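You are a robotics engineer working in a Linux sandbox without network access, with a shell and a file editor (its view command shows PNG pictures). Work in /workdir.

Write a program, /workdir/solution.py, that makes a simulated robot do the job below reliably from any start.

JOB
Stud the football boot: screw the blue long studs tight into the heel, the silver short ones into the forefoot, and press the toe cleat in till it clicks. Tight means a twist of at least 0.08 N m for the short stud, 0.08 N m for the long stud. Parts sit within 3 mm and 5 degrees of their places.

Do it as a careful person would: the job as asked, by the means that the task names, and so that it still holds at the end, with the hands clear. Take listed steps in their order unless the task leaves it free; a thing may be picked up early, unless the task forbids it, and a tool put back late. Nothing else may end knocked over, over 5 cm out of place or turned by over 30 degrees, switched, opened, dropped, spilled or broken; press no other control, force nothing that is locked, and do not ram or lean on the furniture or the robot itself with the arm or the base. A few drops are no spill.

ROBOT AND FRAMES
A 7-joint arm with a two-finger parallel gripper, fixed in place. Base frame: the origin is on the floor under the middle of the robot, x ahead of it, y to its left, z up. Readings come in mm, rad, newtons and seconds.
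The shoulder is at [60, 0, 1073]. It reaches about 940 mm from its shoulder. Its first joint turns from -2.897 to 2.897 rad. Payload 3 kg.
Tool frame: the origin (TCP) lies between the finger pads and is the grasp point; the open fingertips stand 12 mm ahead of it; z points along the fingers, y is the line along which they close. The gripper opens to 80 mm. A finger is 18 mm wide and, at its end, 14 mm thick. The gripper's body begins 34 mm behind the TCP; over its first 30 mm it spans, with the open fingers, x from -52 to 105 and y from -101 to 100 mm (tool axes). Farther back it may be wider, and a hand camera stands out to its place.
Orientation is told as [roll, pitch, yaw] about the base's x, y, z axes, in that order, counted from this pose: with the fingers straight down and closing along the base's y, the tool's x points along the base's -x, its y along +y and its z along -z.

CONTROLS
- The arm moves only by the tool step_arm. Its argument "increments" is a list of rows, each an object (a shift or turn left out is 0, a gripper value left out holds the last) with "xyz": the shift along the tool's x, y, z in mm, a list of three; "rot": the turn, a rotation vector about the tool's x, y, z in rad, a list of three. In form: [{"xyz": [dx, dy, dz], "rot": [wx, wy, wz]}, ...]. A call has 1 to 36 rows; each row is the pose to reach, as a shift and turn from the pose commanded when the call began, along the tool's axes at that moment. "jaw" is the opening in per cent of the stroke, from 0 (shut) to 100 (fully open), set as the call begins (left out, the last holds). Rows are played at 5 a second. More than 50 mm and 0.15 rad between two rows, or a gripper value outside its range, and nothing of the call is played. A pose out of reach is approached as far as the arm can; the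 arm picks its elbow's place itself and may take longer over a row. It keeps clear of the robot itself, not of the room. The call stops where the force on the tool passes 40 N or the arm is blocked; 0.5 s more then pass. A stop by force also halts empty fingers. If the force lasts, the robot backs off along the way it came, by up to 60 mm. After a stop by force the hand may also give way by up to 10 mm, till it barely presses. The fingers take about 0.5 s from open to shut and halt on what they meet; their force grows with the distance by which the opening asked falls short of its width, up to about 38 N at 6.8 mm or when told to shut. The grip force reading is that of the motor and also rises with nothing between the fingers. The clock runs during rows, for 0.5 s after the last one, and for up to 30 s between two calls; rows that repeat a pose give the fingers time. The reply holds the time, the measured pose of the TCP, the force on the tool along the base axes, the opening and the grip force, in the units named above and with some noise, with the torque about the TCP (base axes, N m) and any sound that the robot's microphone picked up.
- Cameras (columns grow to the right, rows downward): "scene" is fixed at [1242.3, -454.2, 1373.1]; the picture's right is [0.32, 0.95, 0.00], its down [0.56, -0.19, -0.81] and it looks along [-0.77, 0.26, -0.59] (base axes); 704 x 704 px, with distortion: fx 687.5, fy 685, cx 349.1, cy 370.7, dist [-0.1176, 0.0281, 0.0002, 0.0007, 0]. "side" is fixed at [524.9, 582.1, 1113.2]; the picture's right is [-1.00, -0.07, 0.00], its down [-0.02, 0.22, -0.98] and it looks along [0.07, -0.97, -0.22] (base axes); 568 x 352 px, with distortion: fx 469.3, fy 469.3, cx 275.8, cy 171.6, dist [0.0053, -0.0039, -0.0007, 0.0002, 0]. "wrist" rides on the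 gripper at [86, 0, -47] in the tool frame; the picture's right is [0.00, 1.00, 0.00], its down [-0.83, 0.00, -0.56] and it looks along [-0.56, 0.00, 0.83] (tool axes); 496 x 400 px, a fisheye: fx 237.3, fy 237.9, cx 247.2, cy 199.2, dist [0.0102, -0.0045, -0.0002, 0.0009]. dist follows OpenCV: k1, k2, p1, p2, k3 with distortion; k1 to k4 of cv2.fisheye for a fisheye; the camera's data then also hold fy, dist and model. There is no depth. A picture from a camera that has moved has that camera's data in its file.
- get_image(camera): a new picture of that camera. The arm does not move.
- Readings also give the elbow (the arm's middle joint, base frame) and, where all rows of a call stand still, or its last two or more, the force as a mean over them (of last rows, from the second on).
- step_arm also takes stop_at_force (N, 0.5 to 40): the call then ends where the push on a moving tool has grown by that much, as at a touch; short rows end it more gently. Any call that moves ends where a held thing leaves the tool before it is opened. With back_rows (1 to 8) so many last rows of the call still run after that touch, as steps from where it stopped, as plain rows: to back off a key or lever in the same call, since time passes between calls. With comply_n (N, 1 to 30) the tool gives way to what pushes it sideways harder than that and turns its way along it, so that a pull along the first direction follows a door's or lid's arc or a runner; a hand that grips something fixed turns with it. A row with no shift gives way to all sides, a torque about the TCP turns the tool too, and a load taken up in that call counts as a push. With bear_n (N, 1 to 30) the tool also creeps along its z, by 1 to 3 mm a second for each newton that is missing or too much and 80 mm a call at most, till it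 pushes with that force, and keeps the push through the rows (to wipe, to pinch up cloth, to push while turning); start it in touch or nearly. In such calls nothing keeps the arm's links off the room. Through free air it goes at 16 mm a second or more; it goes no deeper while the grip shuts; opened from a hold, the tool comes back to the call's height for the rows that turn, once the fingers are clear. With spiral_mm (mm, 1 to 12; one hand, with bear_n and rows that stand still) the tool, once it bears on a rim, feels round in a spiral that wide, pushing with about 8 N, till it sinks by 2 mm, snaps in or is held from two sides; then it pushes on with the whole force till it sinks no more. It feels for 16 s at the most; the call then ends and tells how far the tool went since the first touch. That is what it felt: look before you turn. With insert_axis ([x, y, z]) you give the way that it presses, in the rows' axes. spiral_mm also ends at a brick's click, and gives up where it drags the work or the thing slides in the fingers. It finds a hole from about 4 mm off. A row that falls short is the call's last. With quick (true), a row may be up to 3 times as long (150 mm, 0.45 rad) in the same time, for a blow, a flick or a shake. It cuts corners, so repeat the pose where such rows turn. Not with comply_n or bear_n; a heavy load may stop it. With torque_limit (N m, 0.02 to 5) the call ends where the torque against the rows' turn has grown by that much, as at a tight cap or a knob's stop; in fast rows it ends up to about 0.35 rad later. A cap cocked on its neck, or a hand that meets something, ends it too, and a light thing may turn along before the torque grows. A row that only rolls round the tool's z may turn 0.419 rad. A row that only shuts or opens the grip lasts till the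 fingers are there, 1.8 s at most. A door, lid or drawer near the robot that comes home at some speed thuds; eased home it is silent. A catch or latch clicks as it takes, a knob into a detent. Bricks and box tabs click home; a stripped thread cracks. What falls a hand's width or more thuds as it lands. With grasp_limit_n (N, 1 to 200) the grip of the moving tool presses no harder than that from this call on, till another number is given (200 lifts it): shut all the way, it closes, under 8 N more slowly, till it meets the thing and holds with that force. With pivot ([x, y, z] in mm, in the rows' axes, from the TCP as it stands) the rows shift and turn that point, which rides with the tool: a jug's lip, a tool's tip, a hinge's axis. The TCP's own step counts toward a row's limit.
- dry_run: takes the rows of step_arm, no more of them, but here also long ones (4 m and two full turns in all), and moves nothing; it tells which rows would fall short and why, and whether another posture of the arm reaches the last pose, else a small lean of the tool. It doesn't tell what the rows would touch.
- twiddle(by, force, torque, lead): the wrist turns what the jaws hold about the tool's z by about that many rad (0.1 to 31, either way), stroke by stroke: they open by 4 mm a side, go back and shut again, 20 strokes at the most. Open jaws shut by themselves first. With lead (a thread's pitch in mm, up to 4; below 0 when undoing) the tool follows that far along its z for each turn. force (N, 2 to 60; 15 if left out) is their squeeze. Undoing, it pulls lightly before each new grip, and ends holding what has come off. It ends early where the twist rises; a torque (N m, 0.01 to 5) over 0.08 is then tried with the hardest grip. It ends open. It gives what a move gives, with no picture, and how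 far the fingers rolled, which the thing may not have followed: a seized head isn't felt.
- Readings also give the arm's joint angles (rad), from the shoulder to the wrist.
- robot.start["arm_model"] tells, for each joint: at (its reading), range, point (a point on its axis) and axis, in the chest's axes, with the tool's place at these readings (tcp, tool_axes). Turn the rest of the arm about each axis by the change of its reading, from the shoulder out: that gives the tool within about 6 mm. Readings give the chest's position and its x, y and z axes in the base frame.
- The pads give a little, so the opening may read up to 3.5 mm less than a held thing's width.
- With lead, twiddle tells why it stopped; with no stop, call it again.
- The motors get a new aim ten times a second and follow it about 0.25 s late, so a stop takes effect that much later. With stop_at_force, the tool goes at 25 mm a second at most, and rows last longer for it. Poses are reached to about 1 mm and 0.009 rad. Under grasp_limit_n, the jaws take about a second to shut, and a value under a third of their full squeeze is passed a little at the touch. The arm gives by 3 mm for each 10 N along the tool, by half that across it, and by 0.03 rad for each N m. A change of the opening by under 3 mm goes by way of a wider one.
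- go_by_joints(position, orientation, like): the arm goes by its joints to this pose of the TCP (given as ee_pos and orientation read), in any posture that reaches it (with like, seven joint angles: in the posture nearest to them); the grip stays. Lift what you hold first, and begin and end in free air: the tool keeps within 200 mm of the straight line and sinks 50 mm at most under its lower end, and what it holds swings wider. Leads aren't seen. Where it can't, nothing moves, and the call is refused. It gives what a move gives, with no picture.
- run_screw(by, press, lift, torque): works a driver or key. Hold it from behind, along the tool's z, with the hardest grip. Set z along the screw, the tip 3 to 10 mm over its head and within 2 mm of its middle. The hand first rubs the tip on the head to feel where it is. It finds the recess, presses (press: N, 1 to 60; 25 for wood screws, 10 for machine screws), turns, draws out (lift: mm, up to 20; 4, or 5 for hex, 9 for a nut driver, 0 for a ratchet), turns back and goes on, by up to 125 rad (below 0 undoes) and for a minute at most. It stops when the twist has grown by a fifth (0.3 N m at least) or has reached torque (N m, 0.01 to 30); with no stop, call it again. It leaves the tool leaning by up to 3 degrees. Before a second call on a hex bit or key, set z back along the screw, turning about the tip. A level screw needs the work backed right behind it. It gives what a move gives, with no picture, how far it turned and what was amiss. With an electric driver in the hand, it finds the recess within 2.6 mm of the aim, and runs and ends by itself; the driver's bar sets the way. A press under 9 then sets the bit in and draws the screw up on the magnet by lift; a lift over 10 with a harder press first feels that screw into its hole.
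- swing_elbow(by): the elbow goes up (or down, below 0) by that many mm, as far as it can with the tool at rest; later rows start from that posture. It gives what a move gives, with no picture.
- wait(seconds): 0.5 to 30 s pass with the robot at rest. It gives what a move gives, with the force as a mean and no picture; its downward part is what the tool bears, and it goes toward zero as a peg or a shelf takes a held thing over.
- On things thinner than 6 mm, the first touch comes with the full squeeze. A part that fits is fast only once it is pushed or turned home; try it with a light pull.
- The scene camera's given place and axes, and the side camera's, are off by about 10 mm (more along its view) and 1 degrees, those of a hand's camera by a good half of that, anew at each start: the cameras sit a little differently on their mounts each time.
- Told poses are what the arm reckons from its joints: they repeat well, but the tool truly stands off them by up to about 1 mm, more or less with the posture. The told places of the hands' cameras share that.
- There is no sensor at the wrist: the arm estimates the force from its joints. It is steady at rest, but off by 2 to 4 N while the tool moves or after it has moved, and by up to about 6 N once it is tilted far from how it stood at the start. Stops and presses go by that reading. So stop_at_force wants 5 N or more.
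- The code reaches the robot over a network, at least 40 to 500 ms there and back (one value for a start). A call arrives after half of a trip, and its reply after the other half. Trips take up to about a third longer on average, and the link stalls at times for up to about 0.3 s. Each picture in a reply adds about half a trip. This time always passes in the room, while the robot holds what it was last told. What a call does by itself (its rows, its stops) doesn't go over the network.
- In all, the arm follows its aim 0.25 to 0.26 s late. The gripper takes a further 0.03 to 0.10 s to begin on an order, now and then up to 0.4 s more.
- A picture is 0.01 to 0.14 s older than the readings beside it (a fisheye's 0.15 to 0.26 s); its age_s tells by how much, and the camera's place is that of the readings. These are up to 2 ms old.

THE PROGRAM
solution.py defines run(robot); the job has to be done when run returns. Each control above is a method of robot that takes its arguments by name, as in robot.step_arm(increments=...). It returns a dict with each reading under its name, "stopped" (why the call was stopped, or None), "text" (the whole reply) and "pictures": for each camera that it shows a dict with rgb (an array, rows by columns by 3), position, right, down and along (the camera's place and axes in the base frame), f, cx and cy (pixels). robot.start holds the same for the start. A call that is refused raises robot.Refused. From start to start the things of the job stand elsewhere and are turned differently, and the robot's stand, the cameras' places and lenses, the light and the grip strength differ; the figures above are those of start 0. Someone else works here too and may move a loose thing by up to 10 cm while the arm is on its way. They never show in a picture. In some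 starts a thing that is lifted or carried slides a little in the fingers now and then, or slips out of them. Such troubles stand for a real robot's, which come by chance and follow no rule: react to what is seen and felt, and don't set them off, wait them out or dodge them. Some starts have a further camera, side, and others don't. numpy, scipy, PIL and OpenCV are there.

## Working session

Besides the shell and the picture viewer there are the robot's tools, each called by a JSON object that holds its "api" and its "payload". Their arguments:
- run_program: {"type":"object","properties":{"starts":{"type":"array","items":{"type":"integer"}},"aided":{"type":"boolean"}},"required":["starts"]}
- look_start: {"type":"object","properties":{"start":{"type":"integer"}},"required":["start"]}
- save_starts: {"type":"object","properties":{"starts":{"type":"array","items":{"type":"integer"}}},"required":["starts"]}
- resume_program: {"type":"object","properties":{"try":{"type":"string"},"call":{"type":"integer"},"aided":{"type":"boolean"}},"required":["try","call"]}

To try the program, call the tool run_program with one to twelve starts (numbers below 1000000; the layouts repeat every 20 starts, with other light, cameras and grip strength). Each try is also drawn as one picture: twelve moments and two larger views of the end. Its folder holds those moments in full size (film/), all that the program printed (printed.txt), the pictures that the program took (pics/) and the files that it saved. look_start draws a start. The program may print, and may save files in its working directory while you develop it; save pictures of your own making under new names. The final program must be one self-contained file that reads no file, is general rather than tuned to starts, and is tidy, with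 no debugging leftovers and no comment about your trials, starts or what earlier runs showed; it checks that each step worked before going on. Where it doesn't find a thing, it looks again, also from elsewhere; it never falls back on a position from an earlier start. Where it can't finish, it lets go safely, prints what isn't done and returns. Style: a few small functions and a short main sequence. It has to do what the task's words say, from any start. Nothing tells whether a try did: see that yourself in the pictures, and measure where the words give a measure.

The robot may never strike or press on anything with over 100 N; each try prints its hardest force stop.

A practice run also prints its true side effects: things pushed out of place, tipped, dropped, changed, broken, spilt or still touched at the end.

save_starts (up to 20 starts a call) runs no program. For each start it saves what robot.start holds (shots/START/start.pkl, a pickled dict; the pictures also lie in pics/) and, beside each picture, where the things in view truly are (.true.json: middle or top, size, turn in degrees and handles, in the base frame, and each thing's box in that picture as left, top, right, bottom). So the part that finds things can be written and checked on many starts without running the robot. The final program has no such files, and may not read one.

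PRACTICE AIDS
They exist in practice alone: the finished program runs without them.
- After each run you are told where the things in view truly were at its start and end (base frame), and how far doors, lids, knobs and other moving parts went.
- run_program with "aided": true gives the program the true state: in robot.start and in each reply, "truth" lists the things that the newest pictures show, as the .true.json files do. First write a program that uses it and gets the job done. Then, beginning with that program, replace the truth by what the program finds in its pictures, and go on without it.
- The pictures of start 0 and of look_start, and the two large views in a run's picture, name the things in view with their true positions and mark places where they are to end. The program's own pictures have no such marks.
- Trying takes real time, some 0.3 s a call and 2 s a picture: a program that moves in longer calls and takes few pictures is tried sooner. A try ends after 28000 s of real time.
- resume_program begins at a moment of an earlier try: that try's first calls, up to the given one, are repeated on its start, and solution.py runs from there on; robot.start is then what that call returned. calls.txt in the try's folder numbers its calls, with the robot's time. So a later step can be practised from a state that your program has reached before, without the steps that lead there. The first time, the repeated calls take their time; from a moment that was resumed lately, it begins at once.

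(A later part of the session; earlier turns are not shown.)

View /workdir/v/a.png

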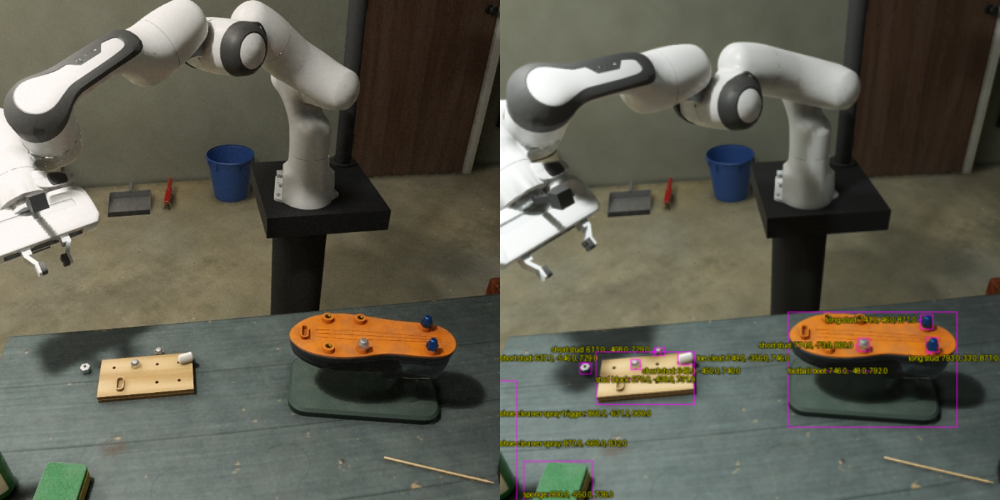

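```bash
cd /workdir && ls && cat build.sh && wc -l src/*.py
```

```text
blocks.pkl
build.sh
c1.py
c2.py
cal.py
chk.py
ds.py
ed.py
eng.py
exp2.py
exp_base.py
fix.pkl
head.py
insp.pkl
k2.py
kin.py
ld.py
lg.sh
lib.py
mont.py
moved.py
o1.txt
o2.txt
par.sh
pics
runs
shots
solution.py
src
srch.py
start0
t1.py
t10.py
t11.py
t12.py
t13.py
t2.py
t3.py
t4.py
t5.py
t6.py
t7.py
t8.py
t9.py
v
vis.py
x_collect.py
x_dev.py
x_exp.py
z.py
#!/bin/bash
# usage: build.sh [extra files]; lines with print('#...') are dev-only
cd /workdir; cat src/[a-f]_*.py "$@" > solution.py; cp solution.py lib.py
  255 src/a_base.py
  170 src/b_find.py
  131 src/c_parts.py
  158 src/d_bench.py
   87 src/e_plan.py
  263 src/f_job.py
 1064 total
```

```bash
cd /workdir && cat src/a_base.py src/b_find.py
```

```text
"""Stud a football boot: long studs into the heel, short ones into the forefoot, then the toe cleat.

Lengths are in mm and angles in rad, in the robot's base frame unless a comment says otherwise.
"""
from collections import namedtuple
from contextlib import suppress
from functools import cached_property
from itertools import product

import cv2
import numpy as np
from scipy.optimize import least_squares
from scipy.spatial import ConvexHull
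from scipy.spatial.transform import Rotation

rad = np.radians
UP = np.array([0., 0., 1.])
SHOULDER = np.array([60., 0., 1073.])
REACH = 712.  # from the shoulder to the wrist
TABLE = 720.
BLOCK_TOP = TABLE + 16
SOLE = TABLE + 145
BLOCK_HALVES, BOOT_HALVES = np.array([85, 45]), np.array([135, 65])
# The four forefoot sockets follow the two of the heel; the toe slot is last. The boot's x points to its toe.
SEATS = np.array([[-89.4, 26.5, 0], [-89.4, -26.5, 0], [18.7, 32.6, 0], [18.7, -34.8, 0],
                  [72.7, 37.2, 0], [72.7, -32.5, 0], [109.2, 5.2, 0]])
STEPS = ['long stud'] * 2 + ['short stud'] * 4 + ['toe cleat']
HOLES = np.array([[-60, -22, 0], [-20, -22, 0], [20, -22, 0], [60, -22, 0], [-60, 22, 0], [-20, 22, 0.]])
BLOCK_SLOT = np.array([45, 22, 0.])


class Trouble(Exception):
    """A step did not go as planned."""


class Lost(Exception):
    """There is no way to go on."""


# ---------------------------------------------------------------- geometry

class Pose(namedtuple('Pose', 'p R')):
    """A place and a rotation matrix."""

    def world(self, points):
        return np.asarray(points) @ self.R.T + self.p

    def local(self, points):
        return (np.asarray(points) - self.p) @ self.R

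    def inside(self, pose):
        return Pose(self.local(pose.p), self.R.T @ pose.R)

    def carrying(self, pose):
        return Pose(self.world(pose.p), self.R @ pose.R)

    def shifted(self, by):
        return Pose(self.p + by, self.R)


def unit(v):
    return v / np.linalg.norm(v)


def turn(vector):
    return Rotation.from_rotvec(vector).as_matrix()


def wrap(angle, about=0., period=2 * np.pi):
    return about + (angle - about + period / 2) % period - period / 2


def bearing(v):
    return np.arctan2(v[1], v[0])


def azimuth(p):
    return bearing(p[:2] - SHOULDER[:2])


def gap(a, b):
    """Horizontal distance."""
    return np.linalg.norm(a[..., :2] - b[..., :2], axis=-1)


def level(p, z):
    return np.array([p[0], p[1], z])


def beyond(pose, halves, points):
    """How far points are outside an oblong."""
    return (abs(pose.local(points))[..., :2] - halves).max(-1)


def grid(half_x, half_y, step):
    x, y = np.meshgrid(np.arange(-half_x, half_x + 1e-6, step), np.arange(-half_y, half_y + 1e-6, step))
    return np.dstack([x, y, 0 * x])


def tool(heading, pitch=0., side=0.):
    """Fingers down, the camera towards heading; a positive pitch lifts the camera's side."""
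    return Rotation.from_euler('ZYX', [heading, -pitch, side + np.pi]).as_matrix()


def tool_angles(R):
    return np.array([bearing(R[:, 0]), np.arcsin(R[2, 0]), np.arctan2(-R[2, 1], -R[2, 2])])


def posture(pose):
    """Wrist, its hinge's axis, elbow and whether the joints allow it, with the elbow at its highest."""
    z = pose.R[:, 2]
    flange = pose.p - 207 * z
    out = unit(np.cross(np.cross(z, flange - SHOULDER), z))
    for _ in range(8):
        wrist = flange - 88 * out
        span = np.linalg.norm(wrist - SHOULDER)
        along = (wrist - SHOULDER) / span
        lift = unit(UP - along[2] * along)
        bend = np.arccos(min((393 ** 2 + span ** 2 - 327 ** 2) / (2 * 393 * span), 1))
        forearm = along * np.cos(bend + .21) - lift * np.sin(bend + .21)
        ahead = unit(forearm - (forearm @ z) * z)
        out = unit(out + ahead * np.sign(ahead @ out))
    elbow = wrist - 393 * (along * np.cos(bend) - lift * np.sin(bend))
    hinge = np.arctan2(forearm @ out, forearm @ z)
    roll = wrap(azimuth(pose.p) + np.pi - bearing(pose.R[:, 0]), -.78)
    return wrist, np.cross(out, z), elbow, 290 < span < REACH and hinge > -.45 and -3.5 < roll < 1.9


def within_reach(pose):
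    """The pose, drawn in towards the robot as far as need be."""
    while np.linalg.norm(posture(pose)[0] - SHOULDER) > REACH:
        pose = pose.shifted(-3 * unit(level(pose.p - SHOULDER, 0)))
    return pose


# ---------------------------------------------------------------- the arm

class View:
    """A picture and its camera; mount corrects the told camera pose (shift and turn in its own axes)."""

    def __init__(self, picture, mount=np.zeros(6)):
        self.picture, self.rgb = picture, picture['rgb']
        axes = Rotation.from_matrix(np.array([picture['right'], picture['down'], picture['along']]).T)
        self.told = Pose(np.array(picture['position'], float), axes.as_matrix())
        self.correct(mount)

    def correct(self, mount):
        self.camera = Pose(self.told.world(mount[:3]), self.told.R @ turn(mount[3:]))

    @cached_property
    def edges(self):
        return edge_field(self.rgb, .8, 2.5, .012)

    def project(self, points):
        pic, k, q = self.picture, self.picture['dist'], self.camera.local(points)
        r = np.hypot(q[..., 0], q[..., 1]) + 1e-9
        if pic['model'] == 'fisheye':
            t = np.arctan2(r, q[..., 2])
            scale = t * np.polyval([*k[3::-1], 1], t * t) / r
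        else:
            depth = np.maximum(q[..., 2], 1)
            scale = np.polyval([k[1], k[0], 1], np.minimum((r / depth) ** 2, 1.5)) / depth
        return q[..., :2] * scale[..., None] * [pic['f'], pic['fy']] + [pic['cx'], pic['cy']]

    def sees(self, points):
        """Which points are in the picture and not behind the hand."""
        u, v = np.moveaxis(self.project(points), -1, 0)
        height, width = self.rgb.shape[:2]
        inside = (u > 3) & (u < width - 4) & (v > 3) & (v < height - 4)
        if self.picture['model'] != 'fisheye':
            return inside
        u, v = u - self.picture['cx'], v - self.picture['cy']
        return inside & (np.hypot(u, v) < 250) & ((v < 50) | (abs(u) < 55) & (v < 135))

    def warp(self, points, image=None):
        return cv2.remap(self.rgb if image is None else image, self.project(points).astype(np.float32),
                         None, cv2.INTER_CUBIC, borderMode=cv2.BORDER_REPLICATE)


class Arm:
    def __init__(self, robot):
        self.robot, self.state, self.mount = robot, robot.start, np.zeros(6)

    @property
    def pose(self):
        R = Rotation.from_euler('xyz', self.state['orientation']).as_matrix() @ np.diag([-1, 1, -1])
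        return Pose(np.array(self.state['ee_pos'], float), R)

    @property
    def width(self):
        return self.state['gripper_width']

    def call(self, control, **args):
        self.state = getattr(self.robot, control)(**args)
        return self.state

    def look(self, camera='wrist'):
        picture = self.robot.get_image(camera=camera)['pictures'][camera]
        return View(picture, self.mount) if camera == 'wrist' else View(picture)

    def path(self, *goals, step=30.):
        """Poses on arcs about the robot through the goals, turning the way that the last joint allows."""
        stops, poses, roll = [], [], np.pi - self.state['joint angles'][6]
        for pose in (self.pose, *goals):
            heading, pitch, side = tool_angles(pose.R)
            way = azimuth(pose.p)
            near = not stops or abs(wrap(heading - way - roll)) < .3
            roll = wrap(heading - way, roll if near else rad(225))
            stops.append(np.array([gap(pose.p, SHOULDER), way, pose.p[2], roll, pitch, side]))
        for start, end in zip(stops, stops[1:]):
            change = end - start
            length = np.linalg.norm(change[:3] * [1, max(start[0], end[0]), 1])
            count = int(max(length / step, abs(change[[1, 3, 4, 5]]).sum() / .13)) + 1
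            poses += [Pose(np.array([SHOULDER[0] + r * np.cos(a), r * np.sin(a), z]), tool(a + roll, pitch, side))
                      for r, a, z, roll, pitch, side in np.linspace(start, end, count + 1)[1:]]
        return poses

    def follow(self, poses, **args):
        """Plays the poses; tells whether the call was stopped."""
        for first in range(0, len(poses), 22):
            now = self.pose
            rows = [dict(xyz=list(now.local(p)), rot=list(Rotation.from_matrix(now.R.T @ R).as_rotvec()))
                    for p, R in poses[first:first + 22]]
            if self.call('step_arm', increments=rows, **args)['stopped']:
                return True
        return False

    def miss(self, goal):
        turned = Rotation.from_matrix(goal.R.T @ self.pose.R).magnitude()
        return max(np.linalg.norm(goal.p - self.pose.p), 80 * turned)

    def move(self, goal, **args):
        if self.follow(self.path(goal), **args) or self.miss(goal) > 12:
            raise Trouble('the arm did not get where it was sent')

    def settle(self, goal):
        for _ in range(3):
            self.move(goal)
            if self.miss(goal) < .5:
                break

    def rise(self, by, **args):
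        self.move(self.pose.shifted(by * UP), **args)

    def clear(self):
        """Rises above everything on the table."""
        if self.pose.p[2] < TABLE + 240:
            self.rise(TABLE + 250 - self.pose.p[2])

    def touch(self, goal, step=1.):
        """Goes towards the goal till the hand meets something; tells whether it did."""
        return self.follow(self.path(goal, step=step), stop_at_force=5)

    def jaws(self, opening):
        self.call('step_arm', increments=[{}], jaw=min(opening / .8, 100))


# ---------------------------------------------------------------- finding the boot and the block

SOCKET = [(0, 0, r, r, r) for r in (3.7, 5.3)]
SLOT = [(0, 0, 3.8, 11.75, 2.8), (0, 0, 6, 14, 5)]
Oblong = namedtuple('Oblong', 'top halves colour outline')
BLOCK = Oblong(BLOCK_TOP, BLOCK_HALVES, (1, .3, -.6), [(0, 0, 85, 45, 0)] + [(x, y, *[3.25] * 3) for x, y, _ in HOLES])
BOOT = Oblong(SOLE, (125, 42), (1, 0, -1), [(x, y, r, r, r) for x, y, _ in SEATS[:6] for r in (3.7, 5.3, 9)]
              + [(*SEATS[6, :2], *sizes) for _, _, *sizes in SLOT])


def edge_field(image, blur, spread, noise):
    """Edge strength, evened out for contrast, times the cosine and sine of twice its normal's angle."""
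    light = cv2.GaussianBlur(np.log(image.astype(np.float32) + 20), (0, 0), blur)
    gx, gy = cv2.Sobel(light, -1, 1, 0) / 8, cv2.Sobel(light, -1, 0, 1) / 8
    xx, yy, xy = (gx * gx).mean(2), (gy * gy).mean(2), (gx * gy).mean(2)
    return np.dstack([xx - yy, 2 * xy]) / (cv2.GaussianBlur(xx + yy, (0, 0), spread) + noise ** 2)[..., None]


def plane_edges(view, points, step):
    return edge_field(view.warp(points), .5 / step, 1.5 / step, .015 * step) * view.sees(points)[..., None]


def outline_fit(edges, outline, step, angle=0.):
    """How well rounded rectangles (x, y, half sizes, radius) fit the edges, at each point of a plane."""
    size = np.ceil(max(np.hypot(x, y) + max(halves) for x, y, *halves in outline)) + 4
    points, kernel = (grid(size, size, step) @ turn(angle * UP))[..., :2], 0
    for x, y, half_x, half_y, radius in outline:
        q = abs(points - [x, y]) - [half_x - radius, half_y - radius]
        distance = np.linalg.norm(np.maximum(q, 0), axis=2) + np.minimum(q.max(2), 0) - radius
        kernel = kernel + np.exp(-(distance / step / .9) ** 2 + 2j * np.arctan2(*np.gradient(distance)))
    kernel /= abs(kernel).sum()
    return cv2.filter2D(edges[..., 0], -1, kernel.real) + cv2.filter2D(edges[..., 1], -1, kernel.imag)


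def summit(score, points, near, radius):
    """The best scoring point within a radius, between the pixels, and its score."""
    allowed = np.where(gap(points, near) < radius, score, -9)[1:-1, 1:-1]
    i, j = np.add(np.unravel_index(allowed.argmax(), allowed.shape), 1)
    di, dj = (np.clip((a - c) / min(2 * (a + c) - 4 * b, -1e-6), -1, 1)
              for a, b, c in (score[i - 1:i + 2, j], score[i, j - 1:j + 2]))
    p = points[i, j]
    return p + di * (points[i + 1, j] - p) + dj * (points[i, j + 1] - p), score[i, j]


def find_patch(view, oblong, away):
    """The oblong within reach that stands out most in its colour, and how clearly it does."""
    points = grid(550, 900, 5) + [350, 0, oblong.top]
    seen = view.sees(points)
    value = view.warp(points) @ np.float32(oblong.colour)
    value[~seen] = np.median(value[seen])
    seen &= (gap(points, SHOULDER) < 900) & (away is None or gap(points, away) > 190)
    found = []
    for angle in rad(np.arange(0, 180, 6)):
        outside = beyond(Pose(0, turn(angle * UP)), oblong.halves, grid(160, 160, 5))
        (inner, inner2), (outer, outer2) = ([cv2.filter2D(value ** n, -1, zone / zone.sum()) for n in (1, 2)]
                                            for zone in (outside < -4, abs(outside - 19) < 11))
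        score = seen * (inner - outer) / (np.sqrt(abs(inner2 - inner ** 2 + outer2 - outer ** 2)) + 15)
        found.append((Pose(points.reshape(-1, 3)[score.argmax()], turn(angle * UP)), score.max()))
    return max(found, key=lambda f: f[1])


def over(point, roll, ahead, z):
    """A hand pose for looking at a point that lies ahead of the fingers on the camera's side."""
    R = tool(azimuth(point) + np.pi + rad(roll))
    return within_reach(Pose(level(point - ahead * R[:, 0], z), R))


def search_patch(arm, oblong, away=None):
    """Finds an oblong from above: where the scene camera shows it, else anywhere round the robot."""
    arm.clear()
    guess, _ = find_patch(arm.look('scene'), oblong, away)
    for place in [guess.p] + [SHOULDER + turn(a * UP) @ [650, 0, 0] for a in (0, .8, 1.6, -.8, -1.6)]:
        arm.move(over(place, 0, -30, TABLE + 340), jaw=100)
        arm.call('swing_elbow', by=200)
        pose, score = find_patch(arm.look(), oblong, away)
        if score > 1.3:
            return pose
    raise Trouble('the boot or the stud block is not to be seen')


def spot_sockets(view, boot, wide):
    """Where the sockets are in a picture, as (number, pixel, score); wide allows for a raw camera pose."""
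    plane = grid(160, 90, .5)
    score = outline_fit(plane_edges(view, boot.world(plane), .5), SOCKET, .5)
    guess = SEATS[:6]
    if wide:
        near, tries = cv2.dilate(score, np.ones((9, 9))), []
        for scale, angle in product(np.arange(.84, 1.19, .03), rad(np.arange(-9, 10, 3))):
            spots = scale * SEATS[:6] @ turn(angle * UP)
            total = sum(near[i - 56:i + 57, j - 56:j + 57] for j, i, _ in np.int32(2 * (spots + [160, 90, 0])))
            tries.append((total.max(), spots + grid(28, 28, .5).reshape(-1, 3)[total.argmax()]))
        guess = max(tries, key=lambda t: t[0])[1]
    peaks = [summit(score, plane, spot, 3.5) for spot in guess]
    return [(k, view.project(boot.world(p)), s) for k, (p, s) in enumerate(peaks) if s > .35]


def adjust(views, boot):
    """Fits the wrist camera's mount and the boot's pose to the sockets seen in several views."""
    def misfit(x):
        pose = Pose(x[6:9], turn(x[9:12]) @ boot.R)
        errors = [[pose.p[2] - boot.p[2]]]
        for view, spots in zip(views, seen):
            view.correct(x[:6])
            pixels = view.project(pose.world(x[12] * SEATS))
            errors += [pixels[k] - pixel for k, pixel, _ in spots]
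        return np.concatenate(errors)

    x = np.r_[np.zeros(6), boot.p, 0, 0, 0, 1]
    for wide in (True, False, False):
        seen = [spot_sockets(view, Pose(x[6:9], turn(x[9:12]) @ boot.R), wide) for view in views]
        x = least_squares(misfit, x, loss='soft_l1', f_scale=.5, x_scale='jac').x
        errors = misfit(x)
    print('#adjust', x.round(3).tolist(), len(errors) // 2, np.median(abs(errors)).round(2))
    if len(errors) < 30 or np.median(abs(errors)) > .6:
        raise Trouble('the sockets are not to be made out')
    return x[:6], Pose(x[6:9], turn(x[9:12]) @ boot.R)


def calibrate(arm):
    """Finds the boot and learns from its sockets how the wrist camera sits."""
    boot = search_patch(arm, BOOT)
    views = []
    for roll, ahead, z in ((-90, 40, 110), (-90, 0, 70), (0, 10, 130), (0, -20, 70),
                           (90, 40, 110), (90, 0, 70), (180, 60, 110), (180, 0, 70)):
        arm.move(over(boot.p, roll, ahead, SOLE + z))
        views.append(arm.look())
    boot = max(boot, Pose(boot.p, turn(np.pi * UP) @ boot.R),
               key=lambda b: sum(s for view in views[::2] for *_, s in spot_sockets(view, b, True)))
    arm.mount, boot = adjust(views, boot)
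    boss = min(boot.world(SEATS[:6]), key=lambda p: gap(p, SHOULDER))
    probe = Pose(boss + 12.5 * UP, tool(azimuth(boss) + rad(270)))
    arm.move(probe.shifted(60 * UP), jaw=0)
    arm.move(probe.shifted(10 * UP))
    if not arm.touch(probe.shifted(-8 * UP)):
        raise Trouble('the sole is not where it was seen')
    boot = boot.shifted((arm.pose.p[2] - probe.p[2]) * UP)
    arm.rise(100, jaw=100)
    arm.mount, boot = adjust(views, boot)
    return boot, views


def fit_oblong(views, oblong, guess, angles):
    """The pose of the block or the boot near a guess, trying turns in degrees, and how well its outline fits."""
    plane = grid(150, 85, 1)
    edges = np.mean([plane_edges(view, guess.world(plane), 1) for view in views], 0)
    point, score, angle = max(((*summit(outline_fit(edges, oblong.outline, 1, a), plane, np.zeros(2), 25), a)
                               for a in rad(angles)), key=lambda found: found[1])
    return Pose(guess.world(point), turn(angle * UP) @ guess.R), score


def look_down(arm, point):
    """Pictures of a place from high enough to clear everything, from four sides."""
    views = []
    arm.clear()
    for roll in (-90, 0, 90, 180):
        arm.move(over(point, roll, -15, TABLE + 245))
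        views.append(arm.look())
    return views


def find_oblong(arm, oblong, away=None):
    guess = search_patch(arm, oblong, away)
    views = look_down(arm, guess.p)
    pose, score = fit_oblong(views, oblong, guess, np.add.outer([0, 180], np.arange(-8, 9)).ravel())
    print('#oblong', pose.p.round(1), round(score, 2))
    return pose, views
```

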